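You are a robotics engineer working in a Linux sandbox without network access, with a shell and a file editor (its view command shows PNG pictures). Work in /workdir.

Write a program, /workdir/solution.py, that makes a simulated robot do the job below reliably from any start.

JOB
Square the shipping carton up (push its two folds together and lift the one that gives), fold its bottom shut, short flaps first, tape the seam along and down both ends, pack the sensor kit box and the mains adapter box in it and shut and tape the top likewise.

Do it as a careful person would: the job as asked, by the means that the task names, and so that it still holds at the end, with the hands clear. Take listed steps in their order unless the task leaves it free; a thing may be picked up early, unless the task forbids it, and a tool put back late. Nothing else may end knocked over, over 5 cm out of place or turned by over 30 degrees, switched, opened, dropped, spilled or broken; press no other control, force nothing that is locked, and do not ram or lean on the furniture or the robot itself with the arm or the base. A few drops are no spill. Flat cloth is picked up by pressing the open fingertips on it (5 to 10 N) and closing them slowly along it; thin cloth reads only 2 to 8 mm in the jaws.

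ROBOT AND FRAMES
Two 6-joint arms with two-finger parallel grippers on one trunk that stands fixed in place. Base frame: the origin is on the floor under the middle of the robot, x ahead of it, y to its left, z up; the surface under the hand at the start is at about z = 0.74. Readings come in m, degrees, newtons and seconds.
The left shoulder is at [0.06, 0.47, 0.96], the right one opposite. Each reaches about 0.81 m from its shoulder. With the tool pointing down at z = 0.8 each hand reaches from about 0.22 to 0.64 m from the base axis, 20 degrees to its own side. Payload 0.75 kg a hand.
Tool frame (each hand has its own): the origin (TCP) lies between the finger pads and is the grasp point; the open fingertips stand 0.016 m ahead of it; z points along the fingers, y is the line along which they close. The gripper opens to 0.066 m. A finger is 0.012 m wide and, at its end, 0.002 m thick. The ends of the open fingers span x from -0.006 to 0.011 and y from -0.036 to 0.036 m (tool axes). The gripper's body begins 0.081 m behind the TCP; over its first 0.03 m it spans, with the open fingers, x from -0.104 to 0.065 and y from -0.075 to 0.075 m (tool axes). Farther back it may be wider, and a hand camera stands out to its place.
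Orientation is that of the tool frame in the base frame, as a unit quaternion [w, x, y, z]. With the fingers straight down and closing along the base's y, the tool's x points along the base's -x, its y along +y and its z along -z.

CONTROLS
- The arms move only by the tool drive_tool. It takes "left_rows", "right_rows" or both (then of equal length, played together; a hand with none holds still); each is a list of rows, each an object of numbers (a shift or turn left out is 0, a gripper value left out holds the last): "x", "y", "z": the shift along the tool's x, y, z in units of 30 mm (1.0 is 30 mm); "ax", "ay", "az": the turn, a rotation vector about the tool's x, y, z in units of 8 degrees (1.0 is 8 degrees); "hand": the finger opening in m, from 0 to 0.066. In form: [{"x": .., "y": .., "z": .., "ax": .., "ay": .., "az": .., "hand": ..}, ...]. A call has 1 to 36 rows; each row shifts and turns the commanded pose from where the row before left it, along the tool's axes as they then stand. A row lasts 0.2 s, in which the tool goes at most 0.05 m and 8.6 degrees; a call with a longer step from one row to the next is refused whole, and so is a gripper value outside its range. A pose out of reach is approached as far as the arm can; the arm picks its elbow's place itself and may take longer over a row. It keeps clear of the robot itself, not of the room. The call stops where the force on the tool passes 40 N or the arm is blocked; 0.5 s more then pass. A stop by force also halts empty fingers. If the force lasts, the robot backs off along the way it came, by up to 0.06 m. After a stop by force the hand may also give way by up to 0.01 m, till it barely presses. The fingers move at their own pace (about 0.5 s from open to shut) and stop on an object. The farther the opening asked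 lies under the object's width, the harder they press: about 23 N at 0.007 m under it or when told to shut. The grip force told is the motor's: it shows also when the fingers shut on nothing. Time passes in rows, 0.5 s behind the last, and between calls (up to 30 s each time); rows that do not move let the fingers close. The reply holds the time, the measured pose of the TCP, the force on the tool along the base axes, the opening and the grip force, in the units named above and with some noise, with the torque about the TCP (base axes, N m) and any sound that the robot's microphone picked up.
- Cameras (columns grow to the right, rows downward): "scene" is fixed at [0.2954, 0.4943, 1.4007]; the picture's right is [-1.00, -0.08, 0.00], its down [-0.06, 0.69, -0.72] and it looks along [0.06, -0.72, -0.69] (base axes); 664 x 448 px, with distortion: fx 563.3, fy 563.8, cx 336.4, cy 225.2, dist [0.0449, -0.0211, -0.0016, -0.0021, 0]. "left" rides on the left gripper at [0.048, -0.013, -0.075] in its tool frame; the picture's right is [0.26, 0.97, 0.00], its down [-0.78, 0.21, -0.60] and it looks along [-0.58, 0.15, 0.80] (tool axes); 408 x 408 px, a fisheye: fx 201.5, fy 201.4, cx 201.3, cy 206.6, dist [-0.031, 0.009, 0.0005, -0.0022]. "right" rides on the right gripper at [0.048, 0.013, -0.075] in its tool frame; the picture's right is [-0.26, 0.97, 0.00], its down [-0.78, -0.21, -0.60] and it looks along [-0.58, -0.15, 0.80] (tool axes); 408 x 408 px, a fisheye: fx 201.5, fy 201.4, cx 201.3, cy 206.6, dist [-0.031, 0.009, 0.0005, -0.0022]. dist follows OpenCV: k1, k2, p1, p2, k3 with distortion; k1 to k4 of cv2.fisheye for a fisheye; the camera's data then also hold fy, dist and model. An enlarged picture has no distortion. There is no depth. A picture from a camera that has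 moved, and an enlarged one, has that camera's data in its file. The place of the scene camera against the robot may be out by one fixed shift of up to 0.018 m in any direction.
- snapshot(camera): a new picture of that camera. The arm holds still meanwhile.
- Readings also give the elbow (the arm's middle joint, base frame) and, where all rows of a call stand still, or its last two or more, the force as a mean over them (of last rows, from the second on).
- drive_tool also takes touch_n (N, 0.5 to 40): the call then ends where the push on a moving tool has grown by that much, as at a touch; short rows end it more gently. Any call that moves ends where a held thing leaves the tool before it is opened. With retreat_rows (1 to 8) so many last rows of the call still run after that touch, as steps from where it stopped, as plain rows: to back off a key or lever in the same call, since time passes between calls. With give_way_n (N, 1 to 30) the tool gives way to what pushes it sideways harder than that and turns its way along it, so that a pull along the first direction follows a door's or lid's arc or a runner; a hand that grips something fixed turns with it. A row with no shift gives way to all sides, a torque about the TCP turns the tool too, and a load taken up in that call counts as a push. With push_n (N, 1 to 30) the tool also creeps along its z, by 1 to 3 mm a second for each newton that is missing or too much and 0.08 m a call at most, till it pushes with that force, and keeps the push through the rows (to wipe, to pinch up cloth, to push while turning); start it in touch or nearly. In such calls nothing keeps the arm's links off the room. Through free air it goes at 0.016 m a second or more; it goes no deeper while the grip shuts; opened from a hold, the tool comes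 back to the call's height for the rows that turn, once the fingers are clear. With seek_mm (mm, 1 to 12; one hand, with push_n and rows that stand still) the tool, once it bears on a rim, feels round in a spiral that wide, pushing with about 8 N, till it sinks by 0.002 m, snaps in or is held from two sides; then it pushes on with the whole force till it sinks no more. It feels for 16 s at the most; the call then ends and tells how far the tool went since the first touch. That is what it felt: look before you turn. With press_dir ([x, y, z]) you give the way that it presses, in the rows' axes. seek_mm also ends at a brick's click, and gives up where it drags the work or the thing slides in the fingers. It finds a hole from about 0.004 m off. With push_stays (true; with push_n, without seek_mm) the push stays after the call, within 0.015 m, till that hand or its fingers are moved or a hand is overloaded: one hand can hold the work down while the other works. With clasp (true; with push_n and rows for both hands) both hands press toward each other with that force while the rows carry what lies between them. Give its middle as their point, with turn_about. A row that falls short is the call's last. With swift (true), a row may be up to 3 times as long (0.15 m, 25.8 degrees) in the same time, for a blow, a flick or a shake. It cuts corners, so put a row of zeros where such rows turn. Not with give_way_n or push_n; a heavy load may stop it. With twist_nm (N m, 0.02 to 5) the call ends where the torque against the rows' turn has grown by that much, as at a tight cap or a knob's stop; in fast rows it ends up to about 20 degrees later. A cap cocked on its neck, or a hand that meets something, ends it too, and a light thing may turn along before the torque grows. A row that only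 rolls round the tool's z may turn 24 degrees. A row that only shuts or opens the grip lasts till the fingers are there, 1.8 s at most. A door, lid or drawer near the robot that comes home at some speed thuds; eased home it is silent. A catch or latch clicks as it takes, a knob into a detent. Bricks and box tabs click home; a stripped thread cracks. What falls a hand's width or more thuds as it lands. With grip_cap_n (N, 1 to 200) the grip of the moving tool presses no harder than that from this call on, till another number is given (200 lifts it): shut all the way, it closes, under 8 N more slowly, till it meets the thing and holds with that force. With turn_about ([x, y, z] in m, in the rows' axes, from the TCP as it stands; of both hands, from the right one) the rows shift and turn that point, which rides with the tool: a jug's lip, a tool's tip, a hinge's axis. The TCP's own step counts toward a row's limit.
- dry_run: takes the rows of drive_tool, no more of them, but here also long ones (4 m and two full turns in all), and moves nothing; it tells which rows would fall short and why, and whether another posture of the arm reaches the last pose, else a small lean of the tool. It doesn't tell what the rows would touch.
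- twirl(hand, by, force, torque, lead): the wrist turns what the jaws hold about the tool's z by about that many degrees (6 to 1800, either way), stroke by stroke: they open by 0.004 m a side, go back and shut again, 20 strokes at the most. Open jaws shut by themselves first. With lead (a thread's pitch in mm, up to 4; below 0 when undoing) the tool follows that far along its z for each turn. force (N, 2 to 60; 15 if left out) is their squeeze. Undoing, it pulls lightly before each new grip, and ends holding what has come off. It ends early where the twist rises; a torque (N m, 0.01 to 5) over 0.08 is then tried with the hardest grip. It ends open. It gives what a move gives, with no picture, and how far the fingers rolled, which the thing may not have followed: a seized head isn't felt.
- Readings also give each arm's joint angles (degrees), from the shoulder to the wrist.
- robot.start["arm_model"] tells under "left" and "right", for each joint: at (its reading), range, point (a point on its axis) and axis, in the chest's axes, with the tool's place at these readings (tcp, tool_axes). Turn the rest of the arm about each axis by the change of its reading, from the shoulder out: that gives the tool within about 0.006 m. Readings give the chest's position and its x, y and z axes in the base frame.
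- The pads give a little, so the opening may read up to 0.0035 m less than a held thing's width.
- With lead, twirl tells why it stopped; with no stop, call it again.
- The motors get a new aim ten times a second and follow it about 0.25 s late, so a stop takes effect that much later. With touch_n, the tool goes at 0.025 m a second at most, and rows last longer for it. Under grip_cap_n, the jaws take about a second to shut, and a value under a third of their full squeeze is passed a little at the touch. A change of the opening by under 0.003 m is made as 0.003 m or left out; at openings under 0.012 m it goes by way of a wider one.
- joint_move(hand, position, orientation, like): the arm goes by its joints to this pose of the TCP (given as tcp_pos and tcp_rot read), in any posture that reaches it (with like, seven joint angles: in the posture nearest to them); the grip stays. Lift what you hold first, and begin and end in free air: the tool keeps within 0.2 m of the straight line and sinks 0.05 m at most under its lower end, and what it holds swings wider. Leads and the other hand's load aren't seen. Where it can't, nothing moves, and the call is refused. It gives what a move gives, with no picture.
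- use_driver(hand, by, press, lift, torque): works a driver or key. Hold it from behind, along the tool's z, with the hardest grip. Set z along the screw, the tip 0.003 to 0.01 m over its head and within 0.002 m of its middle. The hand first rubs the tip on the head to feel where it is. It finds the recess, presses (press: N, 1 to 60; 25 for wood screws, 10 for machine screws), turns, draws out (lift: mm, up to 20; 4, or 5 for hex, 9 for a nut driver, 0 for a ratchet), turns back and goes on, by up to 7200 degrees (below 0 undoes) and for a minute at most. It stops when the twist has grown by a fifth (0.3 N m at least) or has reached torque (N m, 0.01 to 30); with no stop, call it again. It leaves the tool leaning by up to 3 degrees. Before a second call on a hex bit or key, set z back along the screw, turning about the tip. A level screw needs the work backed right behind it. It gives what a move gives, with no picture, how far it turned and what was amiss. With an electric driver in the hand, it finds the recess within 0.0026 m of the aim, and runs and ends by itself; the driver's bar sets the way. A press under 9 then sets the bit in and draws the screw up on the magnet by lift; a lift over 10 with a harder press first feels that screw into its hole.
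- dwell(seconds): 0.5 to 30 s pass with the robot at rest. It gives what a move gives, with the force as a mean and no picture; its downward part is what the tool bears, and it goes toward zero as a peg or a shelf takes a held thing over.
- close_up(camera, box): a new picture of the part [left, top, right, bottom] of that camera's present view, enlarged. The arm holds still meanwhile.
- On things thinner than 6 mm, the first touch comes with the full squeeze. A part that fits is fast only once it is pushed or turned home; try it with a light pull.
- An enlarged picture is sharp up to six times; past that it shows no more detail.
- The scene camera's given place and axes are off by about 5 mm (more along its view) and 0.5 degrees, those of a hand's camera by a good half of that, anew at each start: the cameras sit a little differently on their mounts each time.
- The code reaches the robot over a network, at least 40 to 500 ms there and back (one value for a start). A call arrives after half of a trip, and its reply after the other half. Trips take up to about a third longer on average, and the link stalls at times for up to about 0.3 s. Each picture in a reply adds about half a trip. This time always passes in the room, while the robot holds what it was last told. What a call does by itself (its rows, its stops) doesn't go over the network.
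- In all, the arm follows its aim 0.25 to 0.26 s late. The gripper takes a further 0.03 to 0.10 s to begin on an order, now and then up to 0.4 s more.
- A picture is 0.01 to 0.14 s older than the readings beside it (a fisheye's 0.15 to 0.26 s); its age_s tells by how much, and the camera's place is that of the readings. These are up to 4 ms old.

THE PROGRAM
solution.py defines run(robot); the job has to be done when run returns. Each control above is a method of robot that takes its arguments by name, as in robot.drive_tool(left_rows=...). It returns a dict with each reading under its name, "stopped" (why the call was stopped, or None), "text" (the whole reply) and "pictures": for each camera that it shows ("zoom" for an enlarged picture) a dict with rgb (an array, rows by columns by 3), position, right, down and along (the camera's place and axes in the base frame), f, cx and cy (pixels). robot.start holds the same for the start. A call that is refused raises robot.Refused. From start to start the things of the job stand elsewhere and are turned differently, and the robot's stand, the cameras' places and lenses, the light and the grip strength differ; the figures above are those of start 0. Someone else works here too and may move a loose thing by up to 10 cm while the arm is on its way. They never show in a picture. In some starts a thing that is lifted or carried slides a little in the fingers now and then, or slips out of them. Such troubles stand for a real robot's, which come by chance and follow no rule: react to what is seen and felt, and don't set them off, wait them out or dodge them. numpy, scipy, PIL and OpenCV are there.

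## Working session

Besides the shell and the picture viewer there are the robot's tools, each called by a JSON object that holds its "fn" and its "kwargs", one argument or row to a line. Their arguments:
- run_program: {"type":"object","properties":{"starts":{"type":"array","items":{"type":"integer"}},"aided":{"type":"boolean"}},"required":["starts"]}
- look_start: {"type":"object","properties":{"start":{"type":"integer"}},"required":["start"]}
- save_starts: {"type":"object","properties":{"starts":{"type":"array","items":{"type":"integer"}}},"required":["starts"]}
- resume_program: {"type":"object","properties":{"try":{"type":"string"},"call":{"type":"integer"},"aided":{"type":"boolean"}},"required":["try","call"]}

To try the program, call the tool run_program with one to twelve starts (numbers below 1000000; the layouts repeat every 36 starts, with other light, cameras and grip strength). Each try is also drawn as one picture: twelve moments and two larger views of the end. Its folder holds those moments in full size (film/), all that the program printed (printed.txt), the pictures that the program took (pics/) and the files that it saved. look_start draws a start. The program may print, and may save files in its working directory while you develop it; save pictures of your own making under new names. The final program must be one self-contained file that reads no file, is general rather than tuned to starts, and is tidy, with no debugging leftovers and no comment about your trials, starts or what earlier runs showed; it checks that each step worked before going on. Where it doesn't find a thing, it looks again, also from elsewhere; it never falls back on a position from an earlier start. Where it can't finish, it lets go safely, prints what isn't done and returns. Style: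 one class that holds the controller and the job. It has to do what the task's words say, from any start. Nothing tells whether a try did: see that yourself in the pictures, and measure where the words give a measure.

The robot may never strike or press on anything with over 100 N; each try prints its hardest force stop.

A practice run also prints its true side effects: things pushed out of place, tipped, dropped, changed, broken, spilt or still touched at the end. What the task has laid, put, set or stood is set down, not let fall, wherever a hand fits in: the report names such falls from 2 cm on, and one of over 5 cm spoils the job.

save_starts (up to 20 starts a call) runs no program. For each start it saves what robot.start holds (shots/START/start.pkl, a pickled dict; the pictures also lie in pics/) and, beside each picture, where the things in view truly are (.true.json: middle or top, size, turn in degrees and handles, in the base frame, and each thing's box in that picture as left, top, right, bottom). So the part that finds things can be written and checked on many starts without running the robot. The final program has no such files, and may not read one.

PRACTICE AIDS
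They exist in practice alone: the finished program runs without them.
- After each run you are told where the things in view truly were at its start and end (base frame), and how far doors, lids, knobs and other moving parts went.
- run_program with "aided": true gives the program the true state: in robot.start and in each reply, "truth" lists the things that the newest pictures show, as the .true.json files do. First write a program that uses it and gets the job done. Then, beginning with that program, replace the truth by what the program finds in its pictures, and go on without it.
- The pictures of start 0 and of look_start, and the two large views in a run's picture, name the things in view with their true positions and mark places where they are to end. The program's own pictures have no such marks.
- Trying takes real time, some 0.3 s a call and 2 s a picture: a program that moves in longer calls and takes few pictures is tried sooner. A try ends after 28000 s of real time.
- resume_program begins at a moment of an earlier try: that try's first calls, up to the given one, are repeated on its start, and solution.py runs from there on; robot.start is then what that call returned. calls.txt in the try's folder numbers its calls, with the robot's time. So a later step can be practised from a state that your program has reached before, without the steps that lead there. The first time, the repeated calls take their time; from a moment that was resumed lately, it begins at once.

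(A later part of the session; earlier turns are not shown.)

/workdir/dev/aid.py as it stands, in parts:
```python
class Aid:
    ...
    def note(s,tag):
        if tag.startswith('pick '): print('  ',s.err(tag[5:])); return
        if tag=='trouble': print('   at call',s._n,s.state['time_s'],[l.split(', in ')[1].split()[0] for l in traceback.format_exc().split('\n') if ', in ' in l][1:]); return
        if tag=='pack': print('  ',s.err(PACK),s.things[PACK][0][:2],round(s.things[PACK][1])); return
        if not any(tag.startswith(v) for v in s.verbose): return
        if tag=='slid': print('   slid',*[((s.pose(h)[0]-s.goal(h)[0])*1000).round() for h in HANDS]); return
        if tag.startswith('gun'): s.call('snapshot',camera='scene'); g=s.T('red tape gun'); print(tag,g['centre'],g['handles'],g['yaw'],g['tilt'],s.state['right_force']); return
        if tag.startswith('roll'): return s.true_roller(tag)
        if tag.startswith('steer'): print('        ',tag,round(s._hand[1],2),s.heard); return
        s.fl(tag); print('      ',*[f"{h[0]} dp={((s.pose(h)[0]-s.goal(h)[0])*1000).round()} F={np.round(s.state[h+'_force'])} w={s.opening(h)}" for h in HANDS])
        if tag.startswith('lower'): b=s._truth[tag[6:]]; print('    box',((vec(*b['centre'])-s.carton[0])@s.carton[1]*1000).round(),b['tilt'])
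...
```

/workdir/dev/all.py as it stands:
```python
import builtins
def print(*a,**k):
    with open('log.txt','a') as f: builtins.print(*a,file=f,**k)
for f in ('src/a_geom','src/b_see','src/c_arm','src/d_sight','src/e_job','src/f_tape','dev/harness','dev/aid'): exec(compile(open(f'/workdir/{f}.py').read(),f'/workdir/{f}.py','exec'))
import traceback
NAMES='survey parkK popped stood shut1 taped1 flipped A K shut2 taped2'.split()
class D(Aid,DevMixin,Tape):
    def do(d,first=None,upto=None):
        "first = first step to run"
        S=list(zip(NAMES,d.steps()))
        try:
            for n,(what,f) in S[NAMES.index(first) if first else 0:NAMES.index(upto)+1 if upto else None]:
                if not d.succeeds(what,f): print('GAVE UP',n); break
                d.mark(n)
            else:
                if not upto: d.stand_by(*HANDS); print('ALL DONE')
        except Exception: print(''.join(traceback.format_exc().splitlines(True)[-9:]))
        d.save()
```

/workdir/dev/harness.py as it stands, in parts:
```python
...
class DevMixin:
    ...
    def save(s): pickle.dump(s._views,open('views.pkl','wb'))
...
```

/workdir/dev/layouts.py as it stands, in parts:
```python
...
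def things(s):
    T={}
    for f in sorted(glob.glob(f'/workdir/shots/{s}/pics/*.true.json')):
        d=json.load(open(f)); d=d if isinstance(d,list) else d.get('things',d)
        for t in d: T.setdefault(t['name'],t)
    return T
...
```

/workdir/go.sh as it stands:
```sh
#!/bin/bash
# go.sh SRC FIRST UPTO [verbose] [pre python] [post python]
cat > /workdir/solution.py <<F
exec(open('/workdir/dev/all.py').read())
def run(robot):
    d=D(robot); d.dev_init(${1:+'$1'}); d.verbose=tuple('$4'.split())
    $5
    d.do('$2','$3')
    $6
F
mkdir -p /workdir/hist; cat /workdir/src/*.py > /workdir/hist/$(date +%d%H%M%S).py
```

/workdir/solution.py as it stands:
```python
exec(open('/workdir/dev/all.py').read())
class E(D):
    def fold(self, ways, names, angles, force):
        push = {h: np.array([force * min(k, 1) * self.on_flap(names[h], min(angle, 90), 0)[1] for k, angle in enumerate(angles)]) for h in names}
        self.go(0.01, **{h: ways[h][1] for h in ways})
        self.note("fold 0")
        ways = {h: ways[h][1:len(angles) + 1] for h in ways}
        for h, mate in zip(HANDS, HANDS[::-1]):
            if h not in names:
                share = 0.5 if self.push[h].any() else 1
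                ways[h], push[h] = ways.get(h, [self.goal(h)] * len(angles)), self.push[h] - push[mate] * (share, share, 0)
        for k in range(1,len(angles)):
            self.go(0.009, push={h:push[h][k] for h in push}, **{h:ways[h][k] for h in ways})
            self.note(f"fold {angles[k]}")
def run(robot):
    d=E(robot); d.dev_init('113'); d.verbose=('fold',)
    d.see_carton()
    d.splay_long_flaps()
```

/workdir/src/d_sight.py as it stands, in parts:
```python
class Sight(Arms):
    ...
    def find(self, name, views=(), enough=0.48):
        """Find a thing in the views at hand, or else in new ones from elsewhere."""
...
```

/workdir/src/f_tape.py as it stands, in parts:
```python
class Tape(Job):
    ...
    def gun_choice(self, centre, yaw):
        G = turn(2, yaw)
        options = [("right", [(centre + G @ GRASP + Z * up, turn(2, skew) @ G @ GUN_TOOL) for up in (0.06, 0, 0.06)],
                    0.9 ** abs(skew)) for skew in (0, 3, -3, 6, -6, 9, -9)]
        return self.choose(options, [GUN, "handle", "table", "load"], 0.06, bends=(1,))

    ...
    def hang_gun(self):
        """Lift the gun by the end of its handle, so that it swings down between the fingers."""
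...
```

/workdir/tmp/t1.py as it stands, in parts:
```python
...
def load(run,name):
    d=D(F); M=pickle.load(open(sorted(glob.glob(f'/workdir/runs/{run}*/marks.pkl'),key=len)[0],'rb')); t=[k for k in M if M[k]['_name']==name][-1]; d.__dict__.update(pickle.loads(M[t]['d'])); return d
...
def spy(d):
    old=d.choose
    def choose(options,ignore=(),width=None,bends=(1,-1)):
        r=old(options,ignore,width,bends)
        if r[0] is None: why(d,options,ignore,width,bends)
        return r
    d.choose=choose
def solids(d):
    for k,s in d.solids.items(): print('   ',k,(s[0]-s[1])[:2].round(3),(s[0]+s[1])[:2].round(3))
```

```bash
cd /workdir; python - <<'E'
from PIL import Image
im=Image.open('/workdir/runs/118_start18/film.png'); print(im.size)
E
tail -12 runs/118_start18/calls.txt | cut -c1-150; sed -n 1,191p src/d_sight.py
```

```text
(1280, 1000)
585 1063.4 s drive_tool
586 1064.7 s drive_tool
587 1065.9 s drive_tool
588 1069.6 s drive_tool
589 1070.4 s joint_move
590 1070.6 s snapshot
591 1072.3 s drive_tool
592 1072.4 s snapshot
593 1077.5 s drive_tool
594 1077.7 s snapshot
595 1079.2 s drive_tool
596 1079.3 s snapshot
class Sight(Arms):
    def __init__(self, robot):
        super().__init__(robot)
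        self.mount = {h: np.zeros(3) for h in HANDS}
        one_arm = np.diag([0.6, 0.5, 0.6, 2.7, 1.2, 2.8]) ** 2
        self.doubt = block_diag(one_arm, one_arm)
        self.things = {}
        self.lie = "face up"
        self.solids["unknown"] = block((0.55, 0, TABLE), (0.7, 1.6, 0.26))

    # ---- looking

    def look(self, hand):
        picture = self.call("snapshot", camera=hand)["pictures"][hand]
        q, (p, R) = self.reading(hand)
        y = self.opening(hand) / 2
        mate = HANDS[hand == "left"]
        fingers = [(0.002, s * (y + out), z, r) for s in (-1, 1)
                   for out, z, r in ((0.001, 0.011, 0.008), (0.004, 0, 0.011), (0.008, -0.013, 0.015),
                                     (0.013, -0.028, 0.02), (0.022, -0.04, 0.026), (0.02, -0.06, 0.026))]
        view = {key: picture[key] for key in ("f", "fy", "cx", "cy", "dist")}
        view.update(hand=hand, reading=(q, (p, R)), colour=cv2.GaussianBlur(picture["rgb"].astype("f4"), (0, 0), 0.7) + 12,
                    camera=((picture["position"] - p) @ R, np.array([picture[k] for k in ("right", "down", "along")]) @ R),
                    fingers=np.array(fingers), mate=self.spheres(mate, self.joints(mate)))
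        return self.placed(view)

    def placed(self, view):
        """A view with its camera and the robot's outline where the calibration now puts them."""
        hand, (q, pose) = view["hand"], view["reading"]
        p, R = self.corrected(hand, q, pose)
        axes, shifts = self.levers(hand, q + self.offset[hand], TIP * Z)
        slopes = np.zeros((6, 2, 6))
        slopes[:, HANDS.index(hand)] = np.hstack([axes, np.radians(shifts)]).T
        centres, radii = view["mate"]
        return dict(view, position=p + R @ (view["camera"][0] + self.mount[hand]), axes=view["camera"][1] @ R.T,
                    tips=p + TIP * R[:, 2], slopes=slopes.reshape(6, 12),
                    robot=(np.vstack([p + view["fingers"][:, :3] @ R.T, centres]), np.r_[view["fingers"][:, 3], radii + 0.008]))

    def watch(self, hand, point, attitudes, distance):
        """Look at a point from the first of the (yaw, pitch, roll) attitudes that can be had, or else from the shoulder."""
        tools = [aim(*attitude) for attitude in attitudes]
        tools += [aim(bearing(point - self.shoulder[hand]), pitch) for pitch in (55, 70, 38)]
        options = [(hand, [tips_at(point - R[:, 2] * distance, R)], 0.9 ** k) for k, R in enumerate(tools)]
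        self.approach(self.choose(options, width=0.066), grip=0.066, exactly=False)
        return self.look(hand)

    def overview(self, hand, pitches=(92, 66)):
        """Look over a hand's half of the table."""
        y = 0.14 if hand == "left" else -0.3
        spots = [(vec(0.34 + (92 - pitch) * 0.0015, y, 1.05), pitch) for pitch in pitches]
        return [self.watch(hand, spot, [(0, pitch), (0, pitch - 8), (0, pitch + 8)], 0) for spot, pitch in spots]

    def fit(self, views, shape, guess, scatter, reaches=(20, 8, 4)):
        """Fit a shape's values and corrections of the joint offsets, whose common covariance is `scatter`."""
        n = len(guess)
        slopes = block_diag(np.eye(n), np.vstack([view["slopes"] for view in views]))
        noise = np.r_[np.zeros(n), np.tile([0.25] * 3 + [0.001] * 3, len(views))]
        prior, spread = np.r_[guess, np.zeros(6 * len(views))], slopes @ scatter @ slopes.T + np.diag(noise ** 2)
        values, left, quality = align(views, shape, prior, spread, reaches)
        gain = np.linalg.solve(spread, slopes @ scatter).T
        return np.r_[guess, np.zeros(12)] + gain @ (values - prior), scatter - gain @ (spread - left) @ gain.T, quality

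    def locate(self, views, shape, guess, spread):
        """A shape's values near a guess, and the share of its outline that shows there."""
        values, _, quality = self.fit(views, shape, guess, block_diag(np.diag(spread) ** 2, self.doubt))
        return values[:-12], quality

    def shape_of(self, name, floor, lie):
        if name == GUN:
            axes, height = LIES[lie]
            return lambda v: gun_shape(vec(v[0], v[1], TABLE + height), turn(2, v[2]) @ axes)
        if name == PACK:
            return pack_shape
        return box_shape(name, floor, carton_shape(self.stance)(self.carton_state()[1])[0] if self.stance == "upright" else ())

    def search(self, name, views, floor=TABLE, enough=0.48):
        """Where on the table or the deck a thing shows in some views; None if it doesn't."""
        best, merit = None, 0
        for guess, score in candidates(views, name, floor):
            for end, lie in product((0,) if name in BOXES else (0, 180), LIES if name == GUN else [self.lie]):
                values, quality = self.locate(views, self.shape_of(name, floor, lie), guess + (0, 0, end), (0.012, 0.012, 5))
                if 'LOUD' in globals(): print('   search', name, lie, values, round(score, 2), round(quality, 2))
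                on_deck = gap_to(self.solids["deck"], vec(*values[:2], DECK - 0.01)) < 0
                if on_deck == (floor == DECK) and score > 0.12 and quality > enough and score * quality ** 2 > merit:
                    best, merit, self.lie = values, score * quality ** 2, lie
        return best

    def note_place(self, name, values, floor=TABLE):
        """Keep a thing's place (x, y, yaw) and keep clear of it."""
        x, y, yaw = values
        height = {GUN: LIES[self.lie][1], PACK: 0.007}.get(name, 0.02)
        centre, R = vec(x, y, floor + height), turn(2, yaw)
        self.things[name] = centre, wrap(yaw)
        if name == GUN:
            R = R @ LIES[self.lie][0]
            self.solids[GUN] = block(centre + R @ (0.157, 0.018, 0), (0.172, 0.127, 0.058), R)
            self.solids["handle"] = block(centre, (0.14, 0.03, 0.04), R)
        else:
            self.solids[name] = block(centre, (0.36, 0.25, 0.014) if name == PACK else BOXES[name], R)

    def find(self, name, views=(), enough=0.48):
        """Find a thing in the views at hand, or else in new ones from elsewhere."""
        for pitches in (None, (92, 66), (80, 55)):
            if pitches:
                views = self.overview("left", pitches) + self.overview("right", pitches)
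            for floor in (TABLE, DECK) if name in BOXES else (TABLE,):
                if views and (values := self.search(name, views, floor, enough)) is not None:
                    return self.note_place(name, values, floor)
        raise Trouble(f"can't find the {name}")

    def recheck(self, name, views, enough=0.55):
        """Look for a thing where it was, or else all over the table; tell by how much its place has changed."""
        before, yaw = self.things[name]
        floor = DECK if before[2] > DECK else TABLE
        values, quality = self.locate(views, self.shape_of(name, floor, self.lie), (*before[:2], yaw), (0.008, 0.008, 4))
        if 'DRAW' in globals(): print('   recheck', name, values, round(quality, 2))
        if quality > enough:
            self.note_place(name, values, floor)
        else:
            self.find(name, views)
        centre, now = self.things[name]
        return np.linalg.norm(centre - before) + 0.001 * abs(wrap(now - yaw))

    # ---- getting ready

    def calibrate(self, views):
        """Find the joints' offsets from how the flat carton shows in one view after another."""
        scatter = None
        for view in views:
            view, quality = self.placed(view), 0
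            if scatter is not None:
                values, narrowed, quality = self.fit([view], pack_shape, place, scatter, (30, 14, 7, 4))
            if quality < 0.38 and (guess := self.search(PACK, [view], enough=0.3)) is not None:
                fresh = block_diag(np.diag([0.04, 0.04, 8]) ** 2, self.doubt)
                values, narrowed, quality = self.fit([view], pack_shape, guess, fresh)
            if 'LOUD' in globals(): print('   calib', view['hand'], round(quality, 2), values if quality else '')
            if quality >= 0.38:
                place, scatter, self.doubt = values[:3], narrowed, narrowed[3:, 3:]
                self.note_place(PACK, place)
                for hand, change in zip(HANDS, values[3:].reshape(2, 6)):
                    self.offset[hand] = self.offset[hand] + change
                    self.target[hand] = self.target[hand] + change

    def map_table(self, views):
        """Find the table's near edge and what else stands on the table."""
        matches, sights = zip(*(chart(view, "table", TABLE) for view in views))
        free = np.any([cv2.medianBlur(match.astype(np.float32), 5) > 0.38 for match in matches], 0)
        seen = np.any(sights, 0)
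        share = free.sum(1) / np.maximum(seen.sum(1), 20)
        self.edge = GRID[np.argmax(share > 0.5), 0, 0]
        other = seen & ~free & (GRID[..., 0] > self.edge + 0.02)
        for name in (KIT, ADAPTER, GUN, "handle"):
            other &= gap_to(self.solids[name], GRID + Z * (TABLE + 0.02)) > (0.012 if name in BOXES else 0.03)
        tall = cv2.morphologyEx(other.astype(np.uint8), cv2.MORPH_OPEN, np.ones((9, 9), np.uint8)) > 0
        fronts = np.where(tall, GRID[..., 0], 1.0).min(0)
        first = 0
        for j in range(1, len(fronts) + 1):
            if j == len(fronts) or np.ptp(fronts[first:j + 1]) > 0.02:
                x, (y0, y1) = fronts[first:j].min(), GRID[0, [first, j - 1], 1]
                if x < self.edge + 0.5:
                    self.solids[f"clutter {j}"] = block((x + 0.2, (y0 + y1) / 2, TABLE), (0.43, y1 - y0 + 0.03, 0.26))
                first = j
        self.solids["back"] = block((self.edge + 0.65, 0, TABLE), (0.3, 1.6, 0.62))
        del self.solids["unknown"]

    def survey(self):
        views = {}
        for hand in HANDS if self.tips("right")[1] < -0.15 else HANDS[::-1]:
            self.mount[hand] = np.zeros(3)
            views[hand] = self.overview(hand)
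            view = dict(views[hand][-1], robot=(np.zeros((0, 3)), np.zeros(0)))
            p, R = self.pose(hand)
            error = align([view], finger_shape(p, R), np.zeros(6), np.diag([0.25] * 3 + [0.003] * 3) ** 2, (14, 6, 3))[0]
            self.mount[hand] = error[3:] @ R - 0.002 * Z
        views = [self.placed(view) for view in views["right"] + views["left"]]
        self.find(PACK, views, 0.3)
        for hand, attitudes in (("right", [(80, 70, 0), (60, 52, 90)]), ("left", [(-45, 68, 0), (-90, 55, 0), (-90, 52, 90)])):
            for yaw, pitch, roll in attitudes:
                others = [(yaw * share, pitch - lower, roll) for lower in (0, 10, 20) for share in (1, 0.7, 0.45)]
                with suppress(Trouble):
                    views.append(self.watch(hand, self.things[PACK][0], others, 0.24))
            self.stand_by(hand)
        self.calibrate(views)
        views = [self.placed(view) for view in views]
        for name in (GUN, KIT, ADAPTER):
            self.find(name, views[:4])
        self.map_table(views)

    def stand_by(self, *hands):
        for hand in hands:
            self.approach(self.choose([(hand, [tips_at(vec(0.3, 0.36 * SIDE[hand], 1.06), aim(0, 80))], 1)]), exactly=False)
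```

View /workdir/runs/118_start18/film.png

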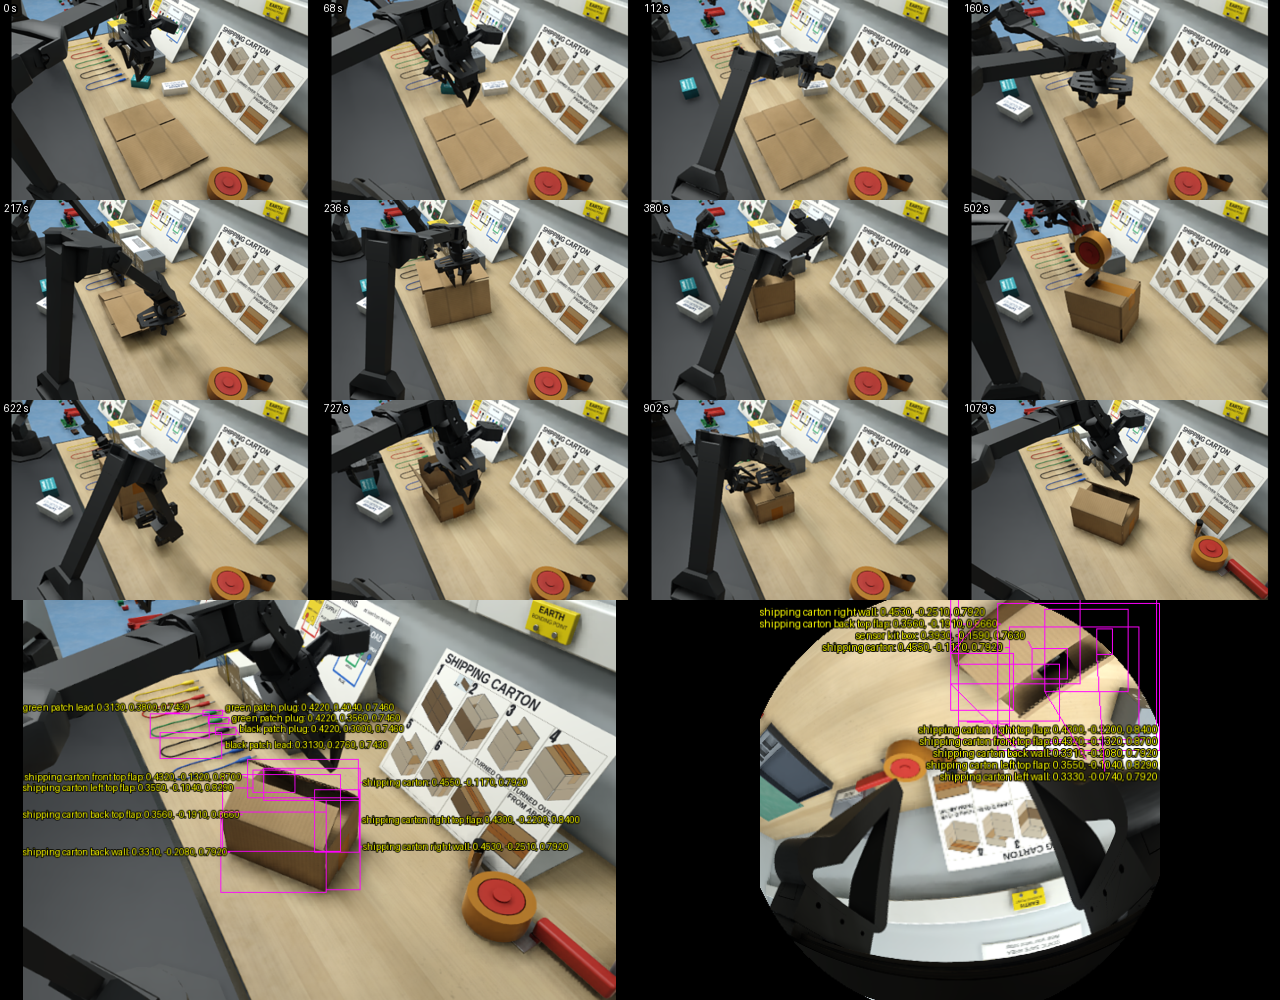

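```bash
cd /workdir; ./go.sh "" "" "" >/dev/null; cat tmp/t1.py | cut -c1-200; cat > tmp/t21.py <<'E'
exec(open('/workdir/tmp/t1.py').read())
d=load('118_start18','carried')
V=pickle.load(open('/workdir/runs/118_start18/views.pkl','rb'))
print([(v['n'],v['hand']) for v in V[-6:]])
print(d.gun_home, d.things[GUN])
vs=[v for v in V if v['n']>583 and v['hand']=='right'][:2]
for v in vs:
    if 'colour' not in v: print(v.keys())
E
python tmp/t21.py 2>&1 | tail -5; grep -n "def look" -A8 dev/harness.py | cut -c1-220; ls runs/118_start18/pics | tail -12
```

```text
import pickle,glob
exec(open('/workdir/dev/all.py').read())
class F: start=pickle.load(open('/workdir/shots/0/start.pkl','rb'))
def load(run,name):
    d=D(F); M=pickle.load(open(sorted(glob.glob(f'/workdir/runs/{run}*/marks.pkl'),key=len)[0],'rb')); t=[k for k in M if M[k]['_name']==name][-1]; d.__dict__.update(pickle.loads(M[t]['d'])); return d
print=builtins.print
def why(d,options,ignore,width,bends=(1,-1),top=4):
    out=[]
    for k,(h,way,m) in enumerate(options):
        for bend in bends:
            p=d.follow(h,between(way),bend)
            if p is not None:
                g={n:round(1000*d.clearance(h,p,['mate',*[i for i in ignore if i in('table','load')]]+[x for x in d.solids if x!=n],width).min()) for n in ['-']+list(d.solids) if n not in ignore}
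                out.append((min(g.values()),h,k,bend,round(d.spare(h,p),1),{n:v for n,v in g.items() if v<6 and (n=='-' or v<g['-'])}))
    print('  reachable',len(out),'of',len(options))
    for o in sorted(out,key=lambda o:-o[0])[:top]: print('   ',o)
def spy(d):
    old=d.choose
    def choose(options,ignore=(),width=None,bends=(1,-1)):
        r=old(options,ignore,width,bends)
        if r[0] is None: why(d,options,ignore,width,bends)
        return r
    d.choose=choose
def solids(d):
    for k,s in d.solids.items(): print('   ',k,(s[0]-s[1])[:2].round(3),(s[0]+s[1])[:2].round(3))
<string>:5: DeprecationWarning: Pickle, copy, and deepcopy support will be removed from itertools in Python 3.14.
[(574, 'right'), (575, 'right'), (590, 'right'), (592, 'right'), (594, 'right'), (596, 'right')]
None (array([ 0.3613, -0.5827,  0.769 ]), np.float64(10.676680810863644))
43:    def look(s,hand):
44-        v=super().look(hand); v['n']=s._n
45-        s._views.append(dict(v,colour=np.clip(v['colour']-12+0.5,0,255).astype('u1'),truth=dict(s._truth),stance=getattr(s,'stance',None)))
46-        return v
47-    def save(s): pickle.dump(s._views,open('views.pkl','wb'))
48-    def mark(s,name):
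49-        d={k:v for k,v in s.__dict__.items() if k not in('robot','views','state','_marks','_views','_t0','verbose') and not callable(v)}; d['_w']={h:s.opening(h) for h in HANDS}
50-        s._marks[s.state['time_s']]={'_name':name,'d':pickle.dumps(d)}
51-        pickle.dump(s._marks,open('marks.pkl','wb')); s.save(); print(f'== MARK {name} call {s._n} t={s.state["time_s"]} real={time.time()-s._t0:.0f}')
626_right.json
626_right.png
627_right.json
627_right.png
643_right.json
643_right.png
645_right.json
645_right.png
647_right.json
647_right.png
649_right.json
649_right.png
```

```bash
cd /workdir; cat > tmp/t21.py <<'E'
exec(open('/workdir/tmp/t1.py').read())
d=load('118_start18','carried')
V=pickle.load(open('/workdir/runs/118_start18/views.pkl','rb'))
vs=[dict(v,colour=v['colour'].astype('f4')+12) for v in V if v['n'] in(590,592)]
print(vs[-1]['truth']['red tape gun'])
d.gun_home=d.things[GUN]
d.find(GUN,vs); print(d.things[GUN],d.lie); solids(d); spy(d)
print(d.gun_choice(*d.things[GUN])[3])
try: d.hang_gun()
except Exception as e: print(repr(e))
E
python tmp/t21.py 2>&1 | cut -c1-250 | tail -40
```

```text
<string>:5: DeprecationWarning: Pickle, copy, and deepcopy support will be removed from itertools in Python 3.14.
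{'name': 'red tape gun', 'centre': [0.629, -0.515, 0.769], 'size': [0.307, 0.125, 0.058], 'yaw': 93.0, 'tilt': 0, 'foot_top_z': [0.74, 0.798], 'handles': [[0.651, -0.608, 0.769]], '_n': 587}
(array([ 0.6591, -0.5931,  0.769 ]), np.float64(93.25687023004019)) face up
    deck [-0.43 -0.8 ] [0.17 0.8 ]
    clutter 5 [ 0.235 -0.815] [ 0.665 -0.765]
    clutter 6 [ 0.335 -0.79 ] [ 0.765 -0.76 ]
    clutter 7 [ 0.57  -0.785] [ 1.    -0.755]
    clutter 25 [ 0.665 -0.78 ] [ 1.095 -0.665]
    clutter 29 [ 0.685 -0.69 ] [ 1.115 -0.645]
    clutter 157 [ 0.68  -0.365] [ 1.11  -0.005]
    clutter 204 [0.505 0.125] [0.935 0.23 ]
    clutter 215 [0.525 0.205] [0.955 0.285]
    clutter 231 [0.545 0.26 ] [0.975 0.365]
    clutter 291 [0.56 0.34] [0.99  0.665]
    back [ 0.7 -0.8] [1.  0.8]
    carton [ 0.286 -0.233] [ 0.504 -0.076]
    left [ 0.278 -0.134] [ 0.431 -0.059]
    right [ 0.358 -0.249] [ 0.511 -0.174]
    near [ 0.25  -0.218] [ 0.464 -0.143]
    far [ 0.328 -0.163] [ 0.542 -0.088]
    tape gun [ 0.546 -0.501] [ 0.718 -0.374]
    handle [ 0.589 -0.608] [ 0.729 -0.578]
  reachable 0 of 7
0
  reachable 0 of 18
Trouble('no hand can reach')
```

```bash
cd /workdir; for s in 23 25 17; do echo == $s; awk '/MARK parkK/{f=1} /MARK popped/{f=0} f' runs/118_start$s/log.txt | grep -v "^       l dp" | sed 's/wall \([0-9]*\).*c=/w\1 c=/; s/tilt=[0-9.]* *//; s/w=0[.0-9]*//g' | cut -c1-170 | head -44; done; grep -n "^OPENING" -A2 src/a_geom.py
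```

```text
== 23
== MARK parkK call 62 t=132.6 real=291
   goal [ 0.36  -0.06   0.747] -90
   recheck flat carton [  0.3125  -0.1964 -81.6439] 0.7
   flat c err [8. 4.] 0.4 [ 0.3125 -0.1964] -82
   recheck flat carton [  0.3614  -0.0623 -90.9608] 0.68
   flat c err [6. 4.] 0.3 [ 0.3614 -0.0623] -91
== MARK lined call 77 t=167.1 real=375
[91] pop 11 0.337 0.121 w2 c=[ 0.361 -0.069  0.746] yaw=90 l dp=[-10. -13.   2.] F=[-1.  1.  2.]  r dp=[-8. 14.  2.] F=[ 1. -1. -3.] 
Could not square the carton up: the flat carton doesn't open.
   at call 93 201.1 ['square_up', 'lift_fold']
   goal [ 0.36  -0.06   0.747] -90
   recheck flat carton [  0.3672  -0.0615 -89.8658] 0.67
   flat c err [6. 3.] 0.1 [ 0.3672 -0.0615] -90
== MARK lined call 101 t=214.8 real=504
[119] pop 11 0.354 0.137 w2 c=[ 0.362 -0.069  0.748] yaw=89 l dp=[-4. -7.  2.] F=[-2.  5.  6.]  r dp=[-6.  3. -1.] F=[ 3. -6. -4.] 
[121] pop 11 0.338 0.121 w2 c=[ 0.362 -0.066  0.748] yaw=90 l dp=[ -9. -14.   4.] F=[-1.  6.  5.]  r dp=[-12.  11.  -0.] F=[ 4. -5. -4.] 
Could not square the carton up: the flat carton doesn't open.
   at call 123 250.7 ['square_up', 'lift_fold']
   goal [ 0.36  -0.06   0.747] -90
   recheck flat carton [  0.369   -0.0549 -89.4896] 0.67
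   flat c err [6. 3.] 0.2 [ 0.369  -0.0549] -89
== MARK lined call 131 t=264.1 real=635
[149] pop 11 0.363 0.146 w10 c=[ 0.364 -0.069  0.751] yaw=89 l dp=[-2. -3.  0.] F=[-2. 10.  7.]  r dp=[-1. -2. -4.] F=[  1. -10.  -4.] 
[151] pop 11 0.362 0.145 w10 c=[ 0.364 -0.069  0.752] yaw=89 l dp=[-2. -3.  0.] F=[-2. 15.  8.]  r dp=[-2. -1. -3.] F=[  1. -15.  -4.] 
[153] pop 11 0.362 0.145 w10 c=[ 0.364 -0.069  0.752] yaw=89 l dp=[-3. -3.  0.] F=[-0. 19.  7.]  r dp=[-3. -1. -3.] F=[  2. -19.  -3.] 
[155] pop 25 0.356 0.146 w24 c=[ 0.364 -0.066  0.76 ] yaw=89 l dp=[-2. -3.  0.] F=[-1. 17.  8.]  r dp=[-3. -2. -4.] F=[ -0. -17.   2.] 
[157] pop 40 0.342 0.147 w41 c=[ 0.364 -0.061  0.769] yaw=89 l dp=[-2. -3. -0.] F=[-2. 13.  7.]  r dp=[-3. -1. -2.] F=[ -1. -11.   2.] 
[159] pop 55 0.326 0.149 w54 c=[ 0.366 -0.04   0.805] yaw=89 l dp=[-1. -3. -2.] F=[0. 6. 2.]  r dp=[-2. -4. -4.] F=[ -3. -11.   7.] 
[161] pop 72 0.298 0.151 w72 c=[ 0.366 -0.02   0.815] yaw=89 l dp=[-2. -3. -2.] F=[-2.  5.  6.]  r dp=[ 1. -4. -3.] F=[-3. -8.  9.] 
[163] pop 92 0.258 0.153 w94 c=[0.366 0.007 0.82 ] yaw=89 l dp=[-2. -3. -2.] F=[-3.  3.  7.]  r dp=[ 2. -3. -3.] F=[-3. -5.  8.] 
[166] pop 108 0.286 0.116 w109 c=[0.366 0.028 0.814] yaw=90 l dp=[-2. -1. -1.] F=[ 3. -1. -4.]  r dp=[ 2. -4. -3.] F=[-2. -4.  8.] 
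[168] pop 124 0.248 0.081 w131 c=[0.368 0.034 0.8  ] yaw=88 l dp=[-2. -1. -1.] F=[ 2. -1. -4.]  r dp=[  3. -11. -11.] F=[-6. -8.  3.] 
[170] pop 108 0.284 0.108 w119 c=[0.367 0.016 0.809] yaw=88 l dp=[-2. -1. -1.] F=[ 3. -1. -4.]  r dp=[  1.  -6. -12.] F=[5. 8. 2.] 
[172] pop 92 0.324 0.140 w104 c=[ 0.366 -0.004  0.816] yaw=88 l dp=[-2. -0. -1.] F=[ 2. -2. -3.]  r dp=[-1. -1. -6.] F=[5. 6. 4.] 
[177] lyi true 364 -41 88 15 0 0 0 0 | guess 5 16 3 | fit 3 6 0 -0 -1 1 -2 -2 [0.68]
== 25
== MARK parkK call 58 t=111.1 real=239
   goal [ 0.39  -0.06   0.747] -90
   recheck flat carton [  0.3787  -0.1343 -89.864 ] 0.58
   flat c err [4. 6.] 0.1 [ 0.3787 -0.1343] -90
   recheck flat carton [  0.3903  -0.0623 -91.749 ] 0.61
   flat c err [2. 6.] -0.2 [ 0.3903 -0.0623] -92
== MARK lined call 72 t=138.2 real=297
[89] pop 11 0.333 0.116 w2 c=[0. 0. 0.] ya l dp=[-14. -17.   2.] F=[-4.  2.  2.]  r dp=[-12.  13.  -1.] F=[ 1.  1. -3.] 
Could not square the carton up: the flat carton doesn't open.
   at call 91 170.9 ['square_up', 'lift_fold']
   goal [ 0.39  -0.06   0.747] -90
   recheck flat carton [  0.3925  -0.061  -91.923 ] 0.57
   flat c err [4. 2.] -0.0 [ 0.3925 -0.061 ] -92
== MARK lined call 99 t=182.8 real=398
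[113] pop 11 0.347 0.130 w2 c=[0. 0. 0.] ya l dp=[ -7. -10.   2.] F=[-1.  5.  5.]  r dp=[-7.  6. -3.] F=[ 4. -4. -4.] 
[115] pop 11 0.340 0.122 w2 c=[0. 0. 0.] ya l dp=[ -9. -15.   2.] F=[0. 6. 6.]  r dp=[-10.   9.  -2.] F=[ 3. -7. -3.] 
Could not square the carton up: the flat carton doesn't open.
   at call 117 208.4 ['square_up', 'lift_fold']
   goal [ 0.39  -0.06   0.747] -90
   recheck flat carton [  0.3937  -0.0554 -91.6133] 0.59
   flat c err [3. 2.] 0.3 [ 0.3937 -0.0554] -92
== MARK lined call 125 t=221.1 real=509
[140] pop 11 0.361 0.144 w2 c=[0. 0. 0.] ya l dp=[-2. -5.  4.] F=[-5. 14. 10.]  r dp=[-0. -2. -2.] F=[ -0. -11.  -4.] 
[142] pop 11 0.361 0.144 w2 c=[0. 0. 0.] ya l dp=[-1. -5.  4.] F=[-5. 18. 10.]  r dp=[-0. -2. -1.] F=[  1. -16.  -3.] 
[144] pop 11 0.359 0.142 w11 c=[0. 0. 0.] ya l dp=[-1. -5.  4.] F=[-4. 23. 10.]  r dp=[-1. -1. -1.] F=[  1. -19.  -1.] 
[146] pop 25 0.353 0.142 w25 c=[0. 0. 0.] ya l dp=[-1. -5.  4.] F=[-4. 21. 11.]  r dp=[-3. -1. -2.] F=[ -2. -17.   2.] 
[148] pop 40 0.339 0.142 w40 c=[0. 0. 0.] ya l dp=[-1. -4.  4.] F=[-4. 17. 12.]  r dp=[-2. -1. -1.] F=[ -0. -12.   2.] 
[150] pop 55 0.322 0.146 w54 c=[0. 0. 0.] ya l dp=[-1. -4. -1.] F=[-1.  7.  6.]  r dp=[-2. -1. -4.] F=[ -3. -10.   5.] 
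[152] pop 72 0.295 0.148 w71 c=[0. 0. 0.] ya l dp=[-1. -4. -1.] F=[-1.  5.  6.]  r dp=[-1. -3. -4.] F=[-4. -8.  6.] 
[154] pop 92 0.256 0.151 w92 c=[0. 0. 0.] ya l dp=[-1. -4. -1.] F=[-3.  4.  6.]  r dp=[ 1. -4. -3.] F=[-4. -6.  7.] 
[157] pop 108 0.285 0.113 w108 c=[0.398 0.028 0.815] yaw=88 l dp=[-0. -1. -0.] F=[ 4. -2. -4.]  r dp=[ 0. -4. -2.] F=[-4. -4.  7.] 
[159] pop 124 0.242 0.085 w125 c=[0.399 0.048 0.805] yaw=88 l dp=[-0. -1. -0.] F=[ 3. -2. -4.]  r dp=[ 0. -4. -2.] F=[-6. -4.  5.] 
[161] pop 108 0.282 0.107 w116 c=[0.4   0.02  0.812] yaw=87 l dp=[-0. -1.  0.] F=[ 3. -1. -3.]  r dp=[ 0. -3. -9.] F=[6. 8. 3.] 
[163] pop 92 0.323 0.138 w100 c=[ 0.399 -0.001  0.817] yaw=87 l dp=[-0. -1.  0.] F=[ 2. -1. -3.]  r dp=[-1. -1. -5.] F=[5. 6. 3.] 
[168] lyi true 396 -42 87 22 0 -0 0 0 | guess -1 17 2 | fit -3 3 -0 0 -1 5 -1 -1 [0.7]
== 17
== MARK parkK call 60 t=119.5 real=249
   goal [ 0.39  -0.06   0.747] -90
   recheck flat carton [  0.4422  -0.2843 -79.7356] 0.65
   flat c err [ 0. -2.] 0.1 [ 0.4422 -0.2843] -80
   recheck flat carton [  0.4276  -0.1766 -88.7668] 0.64
   flat c err [-0. -2.] 0.3 [ 0.4276 -0.1766] -89
   recheck flat carton [  0.3972  -0.0677 -90.0765] 0.66
   flat c err [ 0. -2.] -0.1 [ 0.3972 -0.0677] -90
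== MARK lined call 86 t=170.0 real=361
[104] pop 11 0.364 0.147 w10 c=[ 0.4   -0.08   0.757] yaw=90 l dp=[-5. -3. -2.] F=[-3. 10.  5.]  r dp=[-1. -4. -4.] F=[  4. -10.  -4.] 
[106] pop 11 0.364 0.147 w10 c=[ 0.4   -0.08   0.758] yaw=90 l dp=[-5. -3. -2.] F=[-2. 15.  8.]  r dp=[-2. -3. -4.] F=[  3. -14.  -3.] 
[108] pop 11 0.364 0.147 w10 c=[ 0.4   -0.08   0.758] yaw=90 l dp=[-5. -3. -2.] F=[-2. 18.  7.]  r dp=[-4. -3. -4.] F=[  1. -20.  -2.] 
[110] pop 25 0.357 0.147 w25 c=[ 0.4   -0.073  0.776] yaw=90 l dp=[-5. -3. -2.] F=[-2. 17.  7.]  r dp=[-1. -3. -2.] F=[ -0. -17.   1.] 
[112] pop 40 0.344 0.147 w40 c=[ 0.4   -0.062  0.792] yaw=91 l dp=[-5. -3. -2.] F=[-5. 14.  7.]  r dp=[-0. -3. -2.] F=[ -0. -13.   3.] 
[114] pop 55 0.326 0.149 w55 c=[ 0.4   -0.048  0.805] yaw=91 l dp=[-5. -2. -4.] F=[-4.  8.  6.]  r dp=[ 0. -4. -3.] F=[ -4. -11.   8.] 
[116] pop 72 0.299 0.150 w72 c=[ 0.4   -0.028  0.815] yaw=91 l dp=[-4. -2. -4.] F=[-2.  4.  5.]  r dp=[ 0. -4. -3.] F=[-3. -7.  8.] 
[118] pop 92 0.256 0.151 w94 c=[0.4  0.   0.82] yaw=91 l dp=[-4. -2. -4.] F=[-0.  3.  4.]  r dp=[-0. -2. -3.] F=[-4. -4.  9.] 
[121] pop 108 0.285 0.113 w109 c=[0.4   0.02  0.814] yaw=91 l dp=[-2. -1. -1.] F=[ 4. -2. -4.]  r dp=[-0. -5. -2.] F=[-6. -5. 10.] 
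[123] pop 124 0.254 0.078 w135 c=[0.406 0.018 0.808] yaw=88 l dp=[-2. -1. -1.] F=[ 3. -2. -3.]  r dp=[  5. -19. -11.] F=[-10. -15.   6.] 
[125] pop 108 0.283 0.102 w122 c=[0.408 0.001 0.807] yaw=85 l dp=[-2. -1. -0.] F=[ 3. -1. -4.]  r dp=[  1.  -8. -17.] F=[6. 7. 1.] 
[127] pop 92 0.321 0.134 w108 c=[ 0.406 -0.016  0.815] yaw=85 l dp=[-3. -1. -0.] F=[ 2. -1. -4.]  r dp=[-4. -0. -9.] F=[4. 6. 2.] 
[132] lyi true 404 -50 85 9 0 0 1 0 | guess -7 13 5 | fit -1 -1 -1 0 -1 2 -2 -1 [0.62]
152:OPENING = [(11, 6), (11, 9), (11, 12), (25, 11), (40, 9), (55, 7), (72, 6), (92, 6), (108, 6), (124, 5), (108, 5), (92, 4)]
153-SHORT_FOLD = (0, 25, 50, 75, 100, 122)
154-# How a box goes in: its middle along the seam and over the table, and how far the hand leans to the left.
```

```bash
cd /workdir; ls runs/118_start23/pics | head -5; ls runs/118_start23/pics | grep scene | head -20; sed -n 78,94p runs/118_start23/calls.txt; cat dev/all.py | head -50 | cut -c1-200
```

```text
000_left.json
000_left.png
000_right.json
000_right.png
000_scene.json
000_scene.json
000_scene.png
114_scene.json
114_scene.png
146_scene.json
146_scene.png
148_scene.json
148_scene.png
179_scene.json
179_scene.png
181_scene.json
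181_scene.png
183_scene.json
183_scene.png
185_scene.json
185_scene.png
187_scene.json
187_scene.png
189_scene.json
189_scene.png
78 171.6 s drive_tool
79 172.8 s drive_tool
80 174.1 s drive_tool
81 181.3 s drive_tool
82 182.6 s drive_tool
83 183.8 s drive_tool
84 185.4 s drive_tool
85 187.9 s drive_tool
86 188.9 s drive_tool
87 190.2 s drive_tool
88 193.2 s drive_tool
89 195.2 s drive_tool
90 197.0 s drive_tool
91 197.3 s snapshot
92 198.5 s drive_tool
93 201.1 s drive_tool
94 202.6 s drive_tool
import builtins
def print(*a,**k):
    with open('log.txt','a') as f: builtins.print(*a,file=f,**k)
for f in ('src/a_geom','src/b_see','src/c_arm','src/d_sight','src/e_job','src/f_tape','dev/harness','dev/aid'): exec(compile(open(f'/workdir/{f}.py').read(),f'/workdir/{f}.py','exec'))
import traceback
NAMES='survey parkK popped stood shut1 taped1 flipped A K shut2 taped2'.split()
class D(Aid,DevMixin,Tape):
    def do(d,first=None,upto=None):
        "first = first step to run"
        S=list(zip(NAMES,d.steps()))
        try:
            for n,(what,f) in S[NAMES.index(first) if first else 0:NAMES.index(upto)+1 if upto else None]:
                if not d.succeeds(what,f): print('GAVE UP',n); break
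                d.mark(n)
            else:
                if not upto: d.stand_by(*HANDS); print('ALL DONE')
        except Exception: print(''.join(traceback.format_exc().splitlines(True)[-9:]))
        d.save()
```

```bash
cd /workdir; python - <<'E'
import glob,json,numpy as np
from PIL import Image
W=Image.new('RGB',(1500,1000))
rows=[('118_start23',['114','146','179']),('118_start25',None)]
for r,(run,ids) in enumerate(rows):
    f=sorted(glob.glob(f'/workdir/runs/{run}/pics/*scene.png'))[1:]
    print([x[-13:-10] for x in f[:6]])
    for k,x in enumerate([f[0],f[1],f[3]]):
        im=Image.open(x); j=json.load(open(x[:-3]+'json'))
        p=np.array([0.37,-0.06,0.74])-j['position']; c=np.array([p@j['right'],p@j['down'],p@j['along']]); u,v=j['cx']+j['f']*c[0]/c[2],j['cy']+j['f']*c[1]/c[2]
        W.paste(im.crop((int(u-125),int(v-125),int(u+125),int(v+125))).resize((500,500),Image.LANCZOS),(500*k,500*r))
W.save('/workdir/tmp/m.png')
E
```

```text
['114', '146', '148', '179', '181', '183']
['110', '137', '139', '167', '169', '171']
```

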